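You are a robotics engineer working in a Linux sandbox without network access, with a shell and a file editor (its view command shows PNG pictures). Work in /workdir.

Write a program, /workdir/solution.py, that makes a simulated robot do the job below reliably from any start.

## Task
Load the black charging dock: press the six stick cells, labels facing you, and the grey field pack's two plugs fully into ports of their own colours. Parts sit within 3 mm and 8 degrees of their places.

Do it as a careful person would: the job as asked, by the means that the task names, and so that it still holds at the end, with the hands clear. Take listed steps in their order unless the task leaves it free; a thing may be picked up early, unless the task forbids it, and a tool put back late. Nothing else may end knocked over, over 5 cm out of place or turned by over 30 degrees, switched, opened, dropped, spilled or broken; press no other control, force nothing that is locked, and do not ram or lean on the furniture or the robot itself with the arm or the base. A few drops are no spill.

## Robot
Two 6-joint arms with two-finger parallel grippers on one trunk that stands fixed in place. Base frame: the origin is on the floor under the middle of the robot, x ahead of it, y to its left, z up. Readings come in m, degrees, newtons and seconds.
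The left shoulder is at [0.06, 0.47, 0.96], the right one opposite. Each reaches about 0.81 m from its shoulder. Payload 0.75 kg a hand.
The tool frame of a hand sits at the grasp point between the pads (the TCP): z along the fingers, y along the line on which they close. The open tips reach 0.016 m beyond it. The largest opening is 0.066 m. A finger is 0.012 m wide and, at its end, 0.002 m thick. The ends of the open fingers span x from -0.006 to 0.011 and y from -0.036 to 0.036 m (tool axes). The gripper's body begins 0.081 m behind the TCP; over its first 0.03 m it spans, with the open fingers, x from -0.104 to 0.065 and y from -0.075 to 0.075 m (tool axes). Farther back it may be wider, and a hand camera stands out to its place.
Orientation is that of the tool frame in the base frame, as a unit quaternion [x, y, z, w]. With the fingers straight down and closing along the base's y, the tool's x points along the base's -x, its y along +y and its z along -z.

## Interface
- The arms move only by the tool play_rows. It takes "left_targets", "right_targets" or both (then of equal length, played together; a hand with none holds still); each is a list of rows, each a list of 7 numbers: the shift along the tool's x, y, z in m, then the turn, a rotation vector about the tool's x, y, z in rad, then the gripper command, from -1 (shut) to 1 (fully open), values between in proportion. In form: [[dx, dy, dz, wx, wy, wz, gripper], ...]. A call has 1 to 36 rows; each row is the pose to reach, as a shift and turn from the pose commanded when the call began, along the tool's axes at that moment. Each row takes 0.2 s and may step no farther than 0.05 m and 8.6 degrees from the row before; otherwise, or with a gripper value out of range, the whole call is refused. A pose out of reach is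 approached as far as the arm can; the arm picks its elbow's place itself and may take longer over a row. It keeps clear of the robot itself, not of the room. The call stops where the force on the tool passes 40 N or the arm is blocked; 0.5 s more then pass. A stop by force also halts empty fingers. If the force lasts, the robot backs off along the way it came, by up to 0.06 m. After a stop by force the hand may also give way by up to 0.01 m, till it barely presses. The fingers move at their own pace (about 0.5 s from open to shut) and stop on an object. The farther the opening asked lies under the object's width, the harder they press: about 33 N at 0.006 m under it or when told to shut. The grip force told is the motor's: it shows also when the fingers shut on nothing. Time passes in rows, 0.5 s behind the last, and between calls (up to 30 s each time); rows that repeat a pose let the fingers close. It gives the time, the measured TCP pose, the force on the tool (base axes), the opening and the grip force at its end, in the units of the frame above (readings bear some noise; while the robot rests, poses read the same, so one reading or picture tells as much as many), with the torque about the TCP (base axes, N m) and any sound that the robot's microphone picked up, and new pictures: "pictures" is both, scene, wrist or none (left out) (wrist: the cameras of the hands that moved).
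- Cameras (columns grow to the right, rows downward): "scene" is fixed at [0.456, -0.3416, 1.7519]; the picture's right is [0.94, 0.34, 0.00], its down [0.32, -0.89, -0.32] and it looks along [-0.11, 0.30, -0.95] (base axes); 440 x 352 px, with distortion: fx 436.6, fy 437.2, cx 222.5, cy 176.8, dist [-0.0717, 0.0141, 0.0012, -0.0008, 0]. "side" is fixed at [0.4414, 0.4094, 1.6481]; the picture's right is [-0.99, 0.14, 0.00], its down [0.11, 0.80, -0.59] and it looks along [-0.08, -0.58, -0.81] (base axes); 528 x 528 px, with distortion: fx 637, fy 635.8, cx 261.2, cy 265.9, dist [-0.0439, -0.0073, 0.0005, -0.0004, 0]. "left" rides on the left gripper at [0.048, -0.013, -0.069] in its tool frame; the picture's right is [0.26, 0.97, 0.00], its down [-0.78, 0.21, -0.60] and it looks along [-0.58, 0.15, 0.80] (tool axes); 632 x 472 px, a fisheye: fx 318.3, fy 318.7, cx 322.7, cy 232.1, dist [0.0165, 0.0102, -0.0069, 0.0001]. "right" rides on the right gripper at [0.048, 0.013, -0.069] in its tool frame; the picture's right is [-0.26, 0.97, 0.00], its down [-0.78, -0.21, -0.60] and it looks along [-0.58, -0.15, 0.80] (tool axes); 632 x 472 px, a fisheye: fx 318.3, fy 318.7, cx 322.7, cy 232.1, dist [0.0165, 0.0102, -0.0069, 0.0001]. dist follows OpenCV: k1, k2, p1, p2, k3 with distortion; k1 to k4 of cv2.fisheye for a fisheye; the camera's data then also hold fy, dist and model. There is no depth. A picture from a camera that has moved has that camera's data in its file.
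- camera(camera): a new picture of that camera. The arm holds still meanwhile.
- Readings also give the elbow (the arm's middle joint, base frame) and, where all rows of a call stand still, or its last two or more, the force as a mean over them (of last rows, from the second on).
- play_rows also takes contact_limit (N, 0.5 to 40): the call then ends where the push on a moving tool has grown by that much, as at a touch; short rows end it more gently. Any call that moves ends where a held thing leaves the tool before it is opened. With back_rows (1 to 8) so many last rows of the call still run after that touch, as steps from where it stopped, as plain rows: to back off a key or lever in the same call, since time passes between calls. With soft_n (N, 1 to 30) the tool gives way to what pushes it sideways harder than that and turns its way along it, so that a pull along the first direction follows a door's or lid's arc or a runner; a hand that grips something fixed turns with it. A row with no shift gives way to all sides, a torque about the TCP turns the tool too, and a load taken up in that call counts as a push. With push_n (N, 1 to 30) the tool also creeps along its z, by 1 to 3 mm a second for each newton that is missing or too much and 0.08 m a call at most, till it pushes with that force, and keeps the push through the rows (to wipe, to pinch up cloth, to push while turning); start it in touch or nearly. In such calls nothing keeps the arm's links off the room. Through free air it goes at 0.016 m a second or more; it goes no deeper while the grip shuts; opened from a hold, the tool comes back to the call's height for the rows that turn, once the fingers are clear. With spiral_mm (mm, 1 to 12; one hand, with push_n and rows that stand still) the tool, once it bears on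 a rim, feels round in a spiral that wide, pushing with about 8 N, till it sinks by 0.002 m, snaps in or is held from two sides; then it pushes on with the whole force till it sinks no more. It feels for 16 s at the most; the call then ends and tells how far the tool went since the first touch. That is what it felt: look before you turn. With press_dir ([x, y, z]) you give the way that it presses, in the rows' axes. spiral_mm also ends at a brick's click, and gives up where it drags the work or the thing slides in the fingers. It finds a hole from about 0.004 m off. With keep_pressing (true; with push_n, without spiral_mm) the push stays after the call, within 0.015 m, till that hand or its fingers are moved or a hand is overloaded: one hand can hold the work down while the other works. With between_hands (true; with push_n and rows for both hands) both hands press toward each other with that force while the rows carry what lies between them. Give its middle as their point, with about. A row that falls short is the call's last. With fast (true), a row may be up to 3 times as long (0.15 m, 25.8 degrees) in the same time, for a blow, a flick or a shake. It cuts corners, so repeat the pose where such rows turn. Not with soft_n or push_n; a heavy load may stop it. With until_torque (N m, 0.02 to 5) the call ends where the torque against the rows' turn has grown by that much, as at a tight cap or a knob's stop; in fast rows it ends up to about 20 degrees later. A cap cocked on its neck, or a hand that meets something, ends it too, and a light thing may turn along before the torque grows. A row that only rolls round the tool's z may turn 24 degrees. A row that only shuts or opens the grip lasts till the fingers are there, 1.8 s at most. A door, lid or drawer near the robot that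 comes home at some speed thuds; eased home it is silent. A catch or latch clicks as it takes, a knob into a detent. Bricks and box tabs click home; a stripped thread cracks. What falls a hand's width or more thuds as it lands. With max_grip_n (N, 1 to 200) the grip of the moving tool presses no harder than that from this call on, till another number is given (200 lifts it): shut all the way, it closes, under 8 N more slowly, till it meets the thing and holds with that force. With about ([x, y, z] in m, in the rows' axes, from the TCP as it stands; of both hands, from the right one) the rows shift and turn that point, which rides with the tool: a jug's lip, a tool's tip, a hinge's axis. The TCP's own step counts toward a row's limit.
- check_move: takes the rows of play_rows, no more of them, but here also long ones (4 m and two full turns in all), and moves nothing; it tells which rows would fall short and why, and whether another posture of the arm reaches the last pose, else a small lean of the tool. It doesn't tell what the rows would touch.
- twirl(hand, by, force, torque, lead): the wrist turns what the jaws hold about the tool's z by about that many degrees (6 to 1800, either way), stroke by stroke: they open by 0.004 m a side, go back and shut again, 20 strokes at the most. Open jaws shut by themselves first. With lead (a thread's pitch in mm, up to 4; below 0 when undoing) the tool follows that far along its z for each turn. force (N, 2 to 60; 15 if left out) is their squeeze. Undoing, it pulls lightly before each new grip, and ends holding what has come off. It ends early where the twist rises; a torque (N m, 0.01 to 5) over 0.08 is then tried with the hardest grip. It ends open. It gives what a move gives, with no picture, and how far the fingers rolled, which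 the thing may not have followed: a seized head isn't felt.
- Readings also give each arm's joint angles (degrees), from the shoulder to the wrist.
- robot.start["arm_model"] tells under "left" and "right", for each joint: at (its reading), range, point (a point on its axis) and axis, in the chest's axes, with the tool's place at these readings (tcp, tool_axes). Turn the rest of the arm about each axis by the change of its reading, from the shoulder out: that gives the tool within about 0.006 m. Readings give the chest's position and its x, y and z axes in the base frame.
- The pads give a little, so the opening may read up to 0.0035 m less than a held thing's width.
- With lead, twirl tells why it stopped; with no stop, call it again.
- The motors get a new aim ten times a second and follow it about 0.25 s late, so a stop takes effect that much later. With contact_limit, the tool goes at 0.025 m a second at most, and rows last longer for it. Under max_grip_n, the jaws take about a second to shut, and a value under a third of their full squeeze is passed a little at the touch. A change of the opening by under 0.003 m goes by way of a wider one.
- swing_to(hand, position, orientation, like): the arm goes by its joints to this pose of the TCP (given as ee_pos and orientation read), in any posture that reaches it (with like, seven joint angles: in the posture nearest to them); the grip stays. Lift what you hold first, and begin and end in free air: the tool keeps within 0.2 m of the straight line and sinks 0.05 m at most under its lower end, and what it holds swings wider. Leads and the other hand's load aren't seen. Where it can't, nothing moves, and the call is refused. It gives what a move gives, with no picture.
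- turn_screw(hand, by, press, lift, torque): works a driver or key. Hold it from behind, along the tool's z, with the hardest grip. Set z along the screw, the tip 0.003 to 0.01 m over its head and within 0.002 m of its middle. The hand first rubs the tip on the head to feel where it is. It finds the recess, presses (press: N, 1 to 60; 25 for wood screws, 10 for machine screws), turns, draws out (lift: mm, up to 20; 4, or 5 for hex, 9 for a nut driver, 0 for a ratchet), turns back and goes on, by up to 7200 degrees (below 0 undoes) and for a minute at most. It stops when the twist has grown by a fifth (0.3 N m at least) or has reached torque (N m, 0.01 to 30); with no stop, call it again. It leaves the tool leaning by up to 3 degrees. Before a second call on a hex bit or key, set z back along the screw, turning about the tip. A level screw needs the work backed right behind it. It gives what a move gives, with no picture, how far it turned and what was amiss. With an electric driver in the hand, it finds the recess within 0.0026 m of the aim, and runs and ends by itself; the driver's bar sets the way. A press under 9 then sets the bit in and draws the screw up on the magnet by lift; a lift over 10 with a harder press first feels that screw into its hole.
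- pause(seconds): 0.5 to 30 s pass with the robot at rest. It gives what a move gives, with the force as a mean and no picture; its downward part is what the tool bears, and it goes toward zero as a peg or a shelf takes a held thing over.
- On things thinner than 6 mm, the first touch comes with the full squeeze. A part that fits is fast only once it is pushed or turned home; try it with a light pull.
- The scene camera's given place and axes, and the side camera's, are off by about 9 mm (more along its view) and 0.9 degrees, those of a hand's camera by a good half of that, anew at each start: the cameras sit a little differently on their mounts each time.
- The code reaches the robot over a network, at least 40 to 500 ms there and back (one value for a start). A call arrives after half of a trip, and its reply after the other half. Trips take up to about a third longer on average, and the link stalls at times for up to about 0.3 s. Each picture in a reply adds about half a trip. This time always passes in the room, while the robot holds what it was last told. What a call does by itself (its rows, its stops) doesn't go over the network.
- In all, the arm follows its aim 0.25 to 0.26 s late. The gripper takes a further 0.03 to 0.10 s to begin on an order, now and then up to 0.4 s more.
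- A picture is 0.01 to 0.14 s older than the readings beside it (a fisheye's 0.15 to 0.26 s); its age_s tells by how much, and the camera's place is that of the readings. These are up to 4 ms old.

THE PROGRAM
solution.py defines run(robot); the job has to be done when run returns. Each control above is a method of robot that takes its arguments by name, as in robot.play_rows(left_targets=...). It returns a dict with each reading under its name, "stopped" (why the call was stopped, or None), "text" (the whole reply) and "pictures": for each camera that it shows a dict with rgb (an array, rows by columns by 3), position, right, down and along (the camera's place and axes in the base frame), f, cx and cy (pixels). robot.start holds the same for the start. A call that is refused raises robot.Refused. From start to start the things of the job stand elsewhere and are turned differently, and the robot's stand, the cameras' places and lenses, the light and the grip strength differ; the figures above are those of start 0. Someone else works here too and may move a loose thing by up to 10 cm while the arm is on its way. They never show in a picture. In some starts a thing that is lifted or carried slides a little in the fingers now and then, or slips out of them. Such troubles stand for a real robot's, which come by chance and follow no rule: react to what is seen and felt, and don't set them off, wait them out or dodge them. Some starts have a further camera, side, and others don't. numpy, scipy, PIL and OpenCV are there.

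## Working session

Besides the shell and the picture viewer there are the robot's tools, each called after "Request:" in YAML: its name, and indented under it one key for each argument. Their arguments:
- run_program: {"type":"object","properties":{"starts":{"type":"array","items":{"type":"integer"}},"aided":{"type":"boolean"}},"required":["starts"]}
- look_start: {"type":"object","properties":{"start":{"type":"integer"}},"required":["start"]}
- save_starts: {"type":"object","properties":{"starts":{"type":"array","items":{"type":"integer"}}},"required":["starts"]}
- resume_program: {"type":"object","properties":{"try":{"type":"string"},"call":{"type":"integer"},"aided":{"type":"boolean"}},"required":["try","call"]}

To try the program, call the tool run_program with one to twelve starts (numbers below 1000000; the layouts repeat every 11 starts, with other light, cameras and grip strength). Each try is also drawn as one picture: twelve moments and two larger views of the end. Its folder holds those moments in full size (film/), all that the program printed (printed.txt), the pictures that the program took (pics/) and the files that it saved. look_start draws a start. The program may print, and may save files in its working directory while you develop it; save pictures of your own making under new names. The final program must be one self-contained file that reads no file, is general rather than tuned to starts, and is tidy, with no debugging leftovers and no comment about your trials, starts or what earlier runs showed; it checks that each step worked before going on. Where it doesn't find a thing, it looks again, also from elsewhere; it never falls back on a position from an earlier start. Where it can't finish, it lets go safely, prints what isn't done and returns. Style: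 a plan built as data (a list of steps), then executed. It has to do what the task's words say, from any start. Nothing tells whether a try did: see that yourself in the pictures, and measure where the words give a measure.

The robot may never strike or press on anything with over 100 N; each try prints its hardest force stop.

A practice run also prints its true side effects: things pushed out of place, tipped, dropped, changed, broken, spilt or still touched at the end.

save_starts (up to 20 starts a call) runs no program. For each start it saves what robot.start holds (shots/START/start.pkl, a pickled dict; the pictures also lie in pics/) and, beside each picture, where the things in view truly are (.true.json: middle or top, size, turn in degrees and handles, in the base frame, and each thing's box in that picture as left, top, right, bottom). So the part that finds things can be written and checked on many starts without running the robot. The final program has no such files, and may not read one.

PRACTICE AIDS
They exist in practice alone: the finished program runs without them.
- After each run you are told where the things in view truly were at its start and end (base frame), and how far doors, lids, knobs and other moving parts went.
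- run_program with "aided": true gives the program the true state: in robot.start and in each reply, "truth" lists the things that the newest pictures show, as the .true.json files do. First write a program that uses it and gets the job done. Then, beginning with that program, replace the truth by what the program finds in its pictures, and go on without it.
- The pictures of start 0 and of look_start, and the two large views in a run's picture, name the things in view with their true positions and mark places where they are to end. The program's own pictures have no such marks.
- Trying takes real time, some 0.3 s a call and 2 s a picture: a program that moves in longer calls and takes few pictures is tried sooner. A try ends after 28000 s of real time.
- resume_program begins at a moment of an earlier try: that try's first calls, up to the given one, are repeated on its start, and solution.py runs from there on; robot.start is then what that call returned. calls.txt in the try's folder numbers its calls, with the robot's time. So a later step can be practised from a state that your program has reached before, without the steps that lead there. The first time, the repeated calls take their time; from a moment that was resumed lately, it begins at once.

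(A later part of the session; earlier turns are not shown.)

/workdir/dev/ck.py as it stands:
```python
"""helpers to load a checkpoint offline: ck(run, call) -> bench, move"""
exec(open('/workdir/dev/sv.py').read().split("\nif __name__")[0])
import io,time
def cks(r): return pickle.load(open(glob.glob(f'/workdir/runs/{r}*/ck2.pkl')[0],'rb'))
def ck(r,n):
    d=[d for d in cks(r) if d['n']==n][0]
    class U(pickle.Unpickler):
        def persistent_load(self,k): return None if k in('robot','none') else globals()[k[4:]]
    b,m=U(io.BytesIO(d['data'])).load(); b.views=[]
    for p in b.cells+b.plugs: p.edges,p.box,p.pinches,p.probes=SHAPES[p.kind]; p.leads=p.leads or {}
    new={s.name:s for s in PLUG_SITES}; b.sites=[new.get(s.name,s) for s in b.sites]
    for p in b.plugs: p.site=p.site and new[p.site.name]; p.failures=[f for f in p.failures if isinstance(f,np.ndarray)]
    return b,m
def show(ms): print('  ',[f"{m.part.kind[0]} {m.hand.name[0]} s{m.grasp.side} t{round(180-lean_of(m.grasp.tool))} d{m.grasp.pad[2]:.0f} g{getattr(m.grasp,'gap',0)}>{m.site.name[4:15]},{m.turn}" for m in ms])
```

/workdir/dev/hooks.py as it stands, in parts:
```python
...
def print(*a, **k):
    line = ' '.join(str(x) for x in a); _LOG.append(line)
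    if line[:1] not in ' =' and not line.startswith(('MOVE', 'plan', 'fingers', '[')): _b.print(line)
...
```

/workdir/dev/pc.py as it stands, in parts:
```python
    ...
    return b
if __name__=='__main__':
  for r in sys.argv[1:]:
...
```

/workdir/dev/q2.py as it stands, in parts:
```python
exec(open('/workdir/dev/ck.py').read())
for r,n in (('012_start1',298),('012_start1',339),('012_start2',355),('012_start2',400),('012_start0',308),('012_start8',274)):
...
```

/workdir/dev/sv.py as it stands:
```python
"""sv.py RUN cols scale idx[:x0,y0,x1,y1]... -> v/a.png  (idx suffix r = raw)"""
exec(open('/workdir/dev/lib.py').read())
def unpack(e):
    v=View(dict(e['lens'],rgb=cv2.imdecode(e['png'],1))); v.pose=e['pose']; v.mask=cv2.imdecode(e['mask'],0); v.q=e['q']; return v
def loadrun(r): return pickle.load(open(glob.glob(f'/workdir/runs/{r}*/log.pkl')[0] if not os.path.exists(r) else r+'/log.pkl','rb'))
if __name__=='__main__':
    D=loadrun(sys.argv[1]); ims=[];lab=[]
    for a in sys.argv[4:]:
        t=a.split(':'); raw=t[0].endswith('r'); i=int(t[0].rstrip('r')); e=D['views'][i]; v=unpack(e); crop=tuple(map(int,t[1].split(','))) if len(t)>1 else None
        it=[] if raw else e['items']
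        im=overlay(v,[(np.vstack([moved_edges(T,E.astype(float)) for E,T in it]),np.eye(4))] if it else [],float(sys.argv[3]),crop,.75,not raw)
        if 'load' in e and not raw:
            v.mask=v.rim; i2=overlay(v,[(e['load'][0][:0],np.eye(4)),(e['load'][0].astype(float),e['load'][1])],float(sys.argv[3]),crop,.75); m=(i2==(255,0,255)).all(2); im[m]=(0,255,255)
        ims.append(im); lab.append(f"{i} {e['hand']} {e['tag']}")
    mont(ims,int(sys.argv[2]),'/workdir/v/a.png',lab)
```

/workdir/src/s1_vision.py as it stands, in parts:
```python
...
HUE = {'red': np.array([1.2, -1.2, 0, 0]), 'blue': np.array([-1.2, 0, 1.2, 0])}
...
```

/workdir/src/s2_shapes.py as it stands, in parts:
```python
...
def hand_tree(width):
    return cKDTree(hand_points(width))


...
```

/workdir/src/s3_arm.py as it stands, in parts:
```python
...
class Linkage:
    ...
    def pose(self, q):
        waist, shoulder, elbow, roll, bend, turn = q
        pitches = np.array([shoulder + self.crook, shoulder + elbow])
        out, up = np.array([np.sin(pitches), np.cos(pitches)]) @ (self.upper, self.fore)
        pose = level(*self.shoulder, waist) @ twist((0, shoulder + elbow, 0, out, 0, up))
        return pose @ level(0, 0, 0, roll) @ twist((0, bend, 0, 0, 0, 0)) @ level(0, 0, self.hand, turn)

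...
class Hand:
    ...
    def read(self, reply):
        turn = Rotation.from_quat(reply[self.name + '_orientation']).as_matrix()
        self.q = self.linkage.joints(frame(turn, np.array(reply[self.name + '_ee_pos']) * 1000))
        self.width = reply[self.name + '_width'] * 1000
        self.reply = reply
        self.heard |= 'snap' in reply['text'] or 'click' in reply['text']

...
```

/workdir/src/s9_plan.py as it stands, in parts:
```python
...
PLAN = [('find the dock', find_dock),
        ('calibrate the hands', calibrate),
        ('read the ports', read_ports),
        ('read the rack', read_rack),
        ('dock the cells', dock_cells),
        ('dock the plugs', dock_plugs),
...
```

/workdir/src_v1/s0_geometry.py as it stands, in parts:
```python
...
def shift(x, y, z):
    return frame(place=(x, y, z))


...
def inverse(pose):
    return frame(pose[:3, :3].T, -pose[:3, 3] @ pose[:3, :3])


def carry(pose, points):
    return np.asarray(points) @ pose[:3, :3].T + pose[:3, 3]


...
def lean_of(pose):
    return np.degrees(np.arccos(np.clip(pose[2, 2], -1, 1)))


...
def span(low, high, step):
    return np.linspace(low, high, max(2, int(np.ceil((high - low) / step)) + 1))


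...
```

View /workdir/v/a.png

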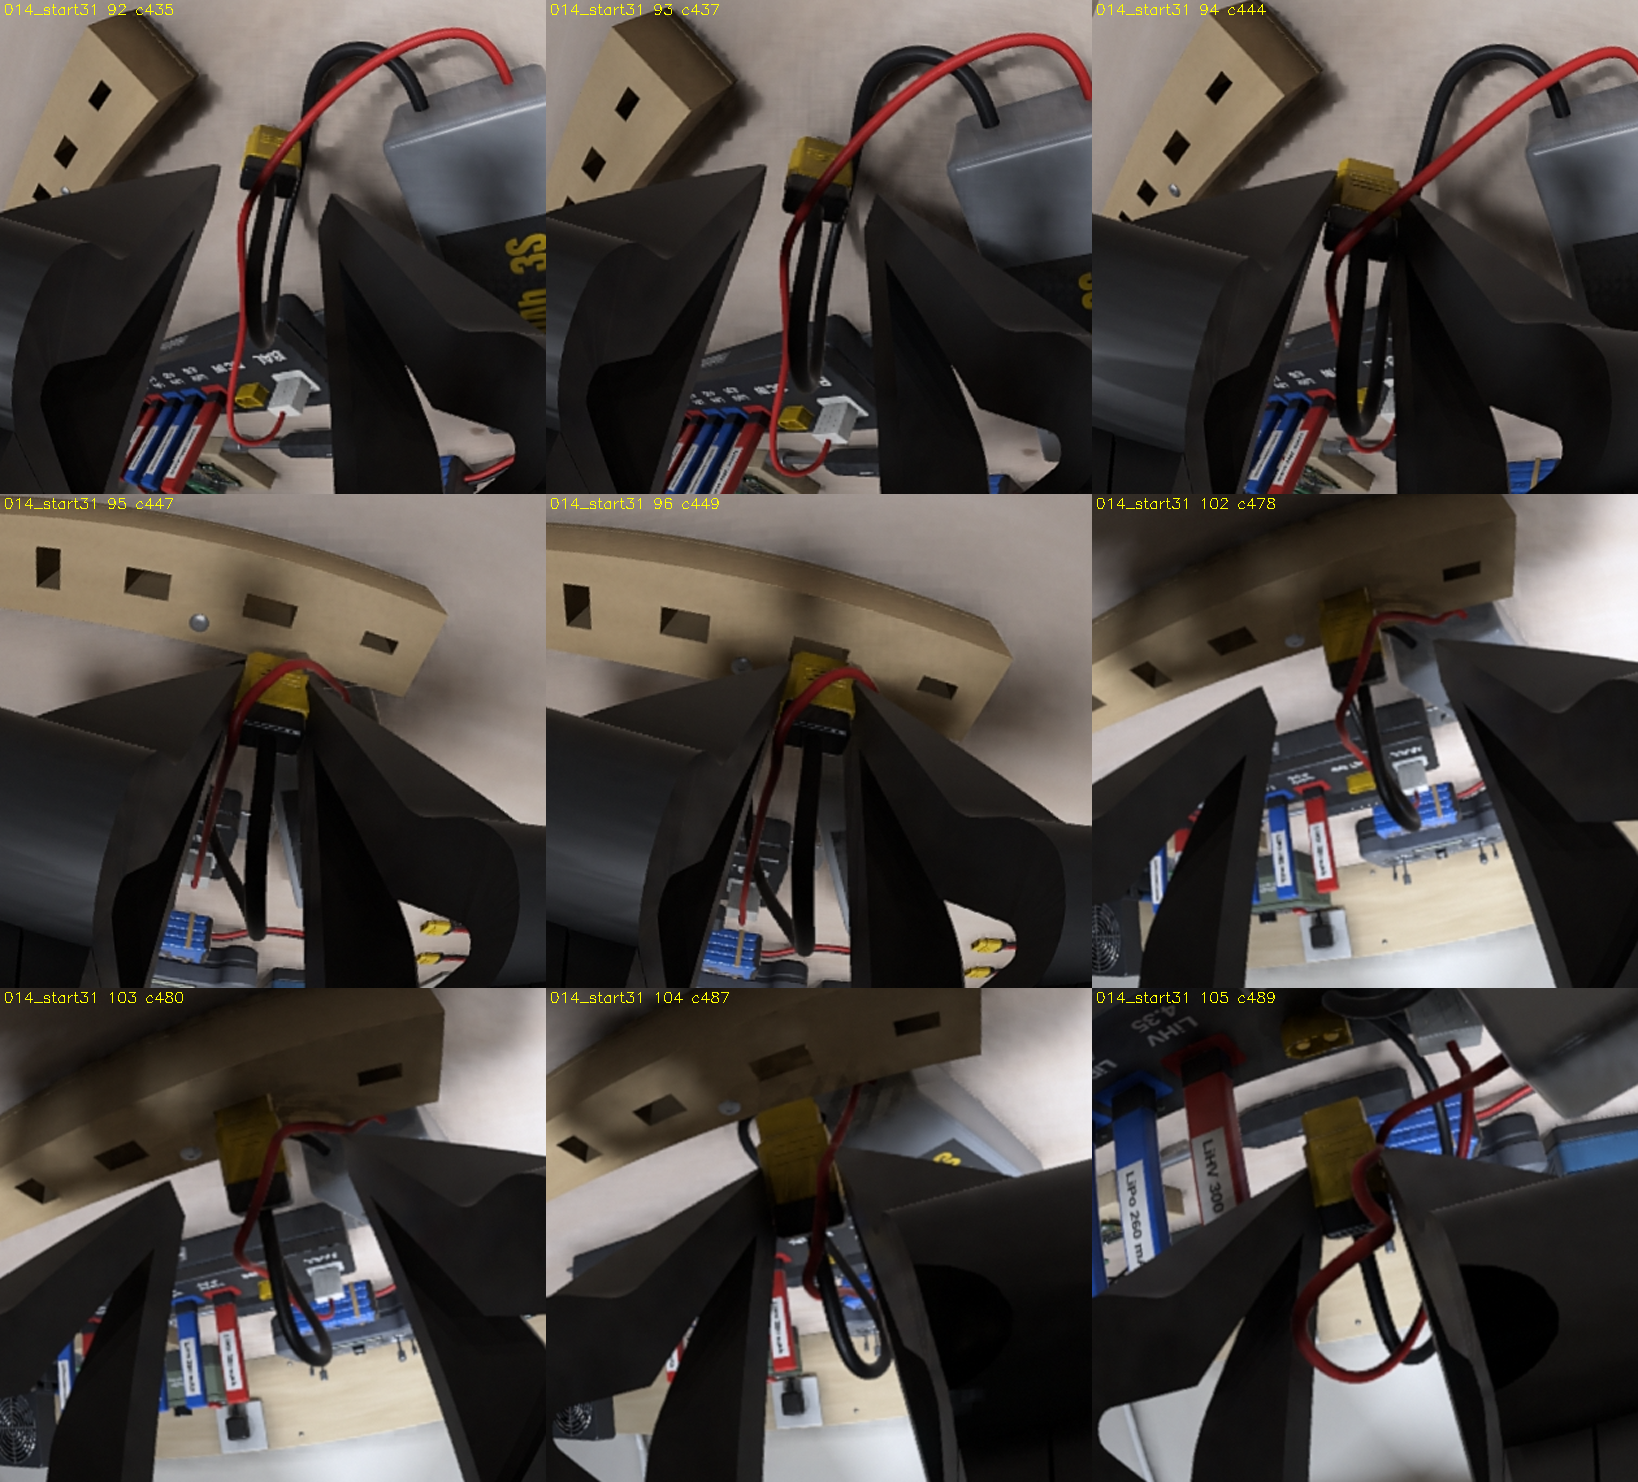

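```bash
cd /workdir
cat > dev/q3.py <<'EOF'
exec(open('/workdir/dev/ck.py').read())
def near(lead, poses, widths):
    pts=np.vstack([carry(inverse(p), lead) for p in poses])
    return np.min([hand_tree(round(w)).query(pts, distance_upper_bound=8)[0] for w in widths],0).reshape(len(poses),-1).min(0)
def arcs(lead):
    n=len(lead)//2+1; return np.r_[np.arange(n)*3.5, np.arange(n-1)*3.5+1.75]
def risks(part, g, back):
    tool=part.pose@g.tool; way=[tool@shift(0,0,-b) for b in span(0,back,12)]; way+=[shift(0,0,u)@way[-1] for u in span(12,72,12)]
    lift=[shift(0,0,u)@tool for u in span(0,60,10)]; out=[0,0,0,0]
    for p,lead in part.leads.items():
        d=near(lead,way,[g.width+g.gap]); s=arcs(lead)
        if p is part:
            out[0]=(np.clip(1-d/5,0,1)*np.exp(-s/90)).sum(); out[1]=(np.clip(1-near(lead,[tool],span(g.width,g.width+g.gap,6))/3,0,1)*np.exp(-s/90)*(s>10)).sum()
        else:
            out[2]=np.clip(1-d/5,0,1).sum(); out[3]=np.clip(1-near(lead,lift,[0,g.width,g.width+g.gap])/5,0,1).sum()
    return np.array(out)
if __name__=='__main__':
  for f in sorted(glob.glob('/workdir/runs/01[24]*/ck2.pkl')):
    r=f.split('/')[3]; log=open(f.replace('ck2.pkl','dev.txt')).read().split('\n== '); k=0
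    for d in cks(r):
        b,m=ck(r,d['n'])
        if m.part.kind in HUE or not m.part.leads: continue
        k+=1
        if k>5: break
        seg=[s for s in log if s.split('\n')[0].endswith('call %d'%d['n'])][0]; sb=[l[9:50] for l in seg.split('\n') if l.startswith('Setback')]
        print(r,d['n'],m.part.kind[0],'slot' if m.part.site else '    ',f's{m.grasp.side} t{round(180-lean_of(m.grasp.tool))} d{m.grasp.pad[2]:.0f} g{m.grasp.gap}',risks(m.part,m.grasp,30).round(1),risks(m.part,m.grasp,75).round(1),sb[:1])
EOF
python3 dev/q3.py
```

```text
012_start0 308 w      s270 t5 d10 g10 [ 0.   0.3  9.1 13.8] [ 0.   0.3  8.9 13.8] ['the fingers missed the white plug.']
012_start0 418 y      s0 t35 d15 g10 [0.2 0.7 0.  0. ] [0.2 0.7 0.  0. ] []
012_start0 544 w      s0 t35 d10 g10 [0.  0.  1.1 1.1] [0.  0.  1.1 1.1] []
012_start0 601 w slot s180 t50 d10 g10 [1.7 0.  0.  0. ] [1.7 0.  0.  0. ] []
012_start0 646 y      s0 t62 d15 g10 [0. 0. 0. 0.] [0. 0. 0. 0.] ['the yellow plug does not sit in the yello']
012_start1 298 w      s0 t35 d10 g10 [ 9.2  6.5 26.5 26.7] [ 9.3  6.5 26.4 26.7] []
012_start1 339 y      s270 t35 d10 g10 [ 9.7  7.2  0.  18.6] [ 9.7  7.2  0.  18.6] ['the yellow plug is not where it was.']
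012_start2 355 w      s90 t40 d10 g10 [6.4 5.1 0.  0. ] [6.5 5.1 0.  0. ] ['the white plug is not where it was.']
012_start2 400 y      s270 t55 d10 g10 [0. 0. 0. 0.] [0. 0. 0. 0.] ['the yellow plug found no way into the yel']
012_start8 274 y      s180 t10 d10 g10 [0.1 0.2 0.  0. ] [0.  0.2 0.  0. ] ['the yellow plug does not sit in the wide ']
012_start8 359 w      s0 t35 d10 g10 [0. 0. 0. 0.] [0. 0. 0. 0.] []
012_start8 427 y      s90 t35 d10 g10 [0. 0. 0. 0.] [0. 0. 0. 0.] []
012_start8 475 y slot s0 t55 d10 g10 [0. 0. 0. 0.] [0. 0. 0. 0.] []
014_start23 334 w      s0 t35 d15 g10 [ 9.4  6.9 19.  19.1] [ 9.2  6.9 19.  19.1] ['the white plug is not where it was.']
014_start23 360 y      s270 t50 d10 g10 [7.5 4.9 0.  0. ] [8.  4.9 0.  0. ] ['the yellow plug is not where it was.']
014_start23 386 w      s180 t50 d10 g10 [0.  0.  0.1 0.1] [0.  0.  0.1 0.1] []
014_start24 319 w      s90 t45 d10 g24 [ 6.   7.7  0.3 12.4] [ 5.8  7.7  0.3 12.4] []
014_start24 416 y      s180 t45 d10 g10 [0. 0. 0. 0.] [0. 0. 0. 0.] []
014_start24 459 y slot s270 t30 d10 g10 [9.7 9.9 0.  0. ] [9.7 9.9 0.  0. ] ['the yellow plug is not where it was.']
014_start24 477 y slot s270 t30 d10 g10 [9.4 9.3 0.  0. ] [9.3 9.3 0.  0. ] ['the yellow plug is not seen in the hand.']
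014_start25 322 w      s0 t50 d10 g10 [ 0.   0.  17.5 53.4] [ 0.   0.  17.5 53.4] ['the white plug is not where it was.']
014_start25 351 w      s90 t45 d15 g10 [0.6 0.  0.1 9.7] [0.6 0.  0.1 9.7] ['the fingers missed the white plug.']
014_start25 395 y      s0 t35 d10 g10 [0. 0. 0. 0.] [0. 0. 0. 0.] []
014_start25 455 y slot s0 t55 d10 g10 [0. 0. 0. 0.] [0. 0. 0. 0.] ['the yellow plug is not seen in the hand.']
014_start26 326 w      s180 t25 d10 g24 [0.  6.9 0.  3.4] [0.  6.9 0.  3.4] ['the white plug is not seen in the hand.']
014_start26 370 y      s0 t55 d10 g10 [ 0.   0.   8.2 22.5] [ 0.   0.   8.2 22.5] []
014_start28 312 w      s270 t45 d15 g10 [6.  4.3 0.  0. ] [5.9 4.3 0.  0. ] ['the white plug lies badly in the hand.']
014_start28 403 w slot s180 t35 d10 g10 [0. 0. 0. 0.] [0. 0. 0. 0.] []
014_start28 454 y      s0 t55 d10 g10 [0. 0. 0. 0.] [0. 0. 0. 0.] []
014_start29 399 w      s90 t20 d10 g10 [0. 0. 0. 0.] [0. 0. 0. 0.] []
014_start29 453 y      s270 t40 d10 g24 [ 0.   0.  12.6 26. ] [ 0.   0.  12.5 26. ] ['the yellow plug is not seen in the hand.']
014_start29 594 y      s180 t45 d15 g10 [2.7 1.6 3.1 4.2] [2.7 1.6 3.1 4.2] []
014_start29 644 y slot s270 t25 d10 g24 [4.8 7.3 0.  0. ] [4.9 7.3 0.  0. ] ['the yellow plug is not where it was.']
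014_start29 669 y slot s270 t25 d10 g24 [4.4 6.7 0.  0. ] [4.4 6.7 0.  0. ] ['the yellow plug is not where it was.']
014_start31 328 w      s180 t20 d10 g24 [0.  2.5 3.  3.5] [0.  2.5 3.  3.5] ['the white plug does not sit in the narrow']
014_start31 385 w slot s270 t45 d10 g10 [0. 0. 0. 0.] [0. 0. 0. 0.] []
014_start31 433 y      s0 t10 d10 g10 [ 0.   0.   0.  12.8] [ 0.   0.   0.  12.8] []
014_start31 473 y      s0 t50 d10 g24 [ 0.   0.   0.  22.5] [ 0.   0.   0.  22.5] []
014_start32 309 w      s180 t25 d10 g10 [2.7 2.  0.  0. ] [2.7 2.  0.  0. ] ['the white plug does not sit in the narrow']
014_start32 379 y      s270 t10 d10 g24 [3.7 6.1 0.  0. ] [2.2 6.1 0.  0. ] ['the yellow plug is not where it was.']
014_start32 415 y      s270 t10 d10 g10 [11.5  4.4  5.9  6.1] [6.9 4.4 5.9 6.1] ['the yellow plug has moved out of reach.']
014_start32 452 y      s270 t10 d10 g10 [10.9  4.8  1.4  1.4] [8.  4.8 1.4 1.4] ['the yellow plug has moved out of reach.']
014_start32 490 y      s270 t10 d10 g10 [11.7  5.1  1.3  1.3] [7.7 5.1 1.3 1.3] ['the yellow plug has moved out of reach.']
```

```bash
cd /workdir && ls && wc -l src/*.py dev/*.py
```

```text
dev
mk.sh
mont.py
old
pics
runs
shots
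solution.py
src
src_v1
start0
v
   132 src/s0_geometry.py
   309 src/s1_vision.py
   165 src/s2_shapes.py
   242 src/s3_arm.py
   234 src/s4_bench.py
   141 src/s5_survey.py
   195 src/s6_loose.py
   133 src/s7_planner.py
   256 src/s8_steps.py
    78 src/s9_plan.py
   116 dev/ba.py
    38 dev/ba2.py
    35 dev/base0.py
    14 dev/ck.py
    33 dev/e1.py
    40 dev/e2.py
    30 dev/e3.py
    13 dev/f1.py
     7 dev/fv.py
    24 dev/geo.py
   100 dev/hooks.py
    15 dev/k1.py
    11 dev/k2.py
    24 dev/kin0.py
    18 dev/lh.py
    21 dev/lib.py
    32 dev/lp.py
    36 dev/m1.py
    20 dev/m2.py
    49 dev/m3.py
    15 dev/ov.py
    20 dev/pc.py
    13 dev/pt.py
    11 dev/pv.py
    13 dev/q1.py
     9 dev/q2.py
    26 dev/q3.py
    26 dev/r1.py
    13 dev/r2.py
    31 dev/rs.py
    10 dev/show.py
    15 dev/sv.py
    20 dev/t1.py
    20 dev/t2.py
    11 dev/t3.py
    10 dev/t4.py
    27 dev/t5.py
    27 dev/t6.py
    13 dev/t7.py
    40 dev/t8.py
    16 dev/t9.py
     9 dev/tk.py
     8 dev/tr.py
    46 dev/x1.py
    32 dev/x2.py
    28 dev/x3.py
    19 dev/x4.py
    13 dev/x5.py
    21 dev/x6.py
  3123 total
```

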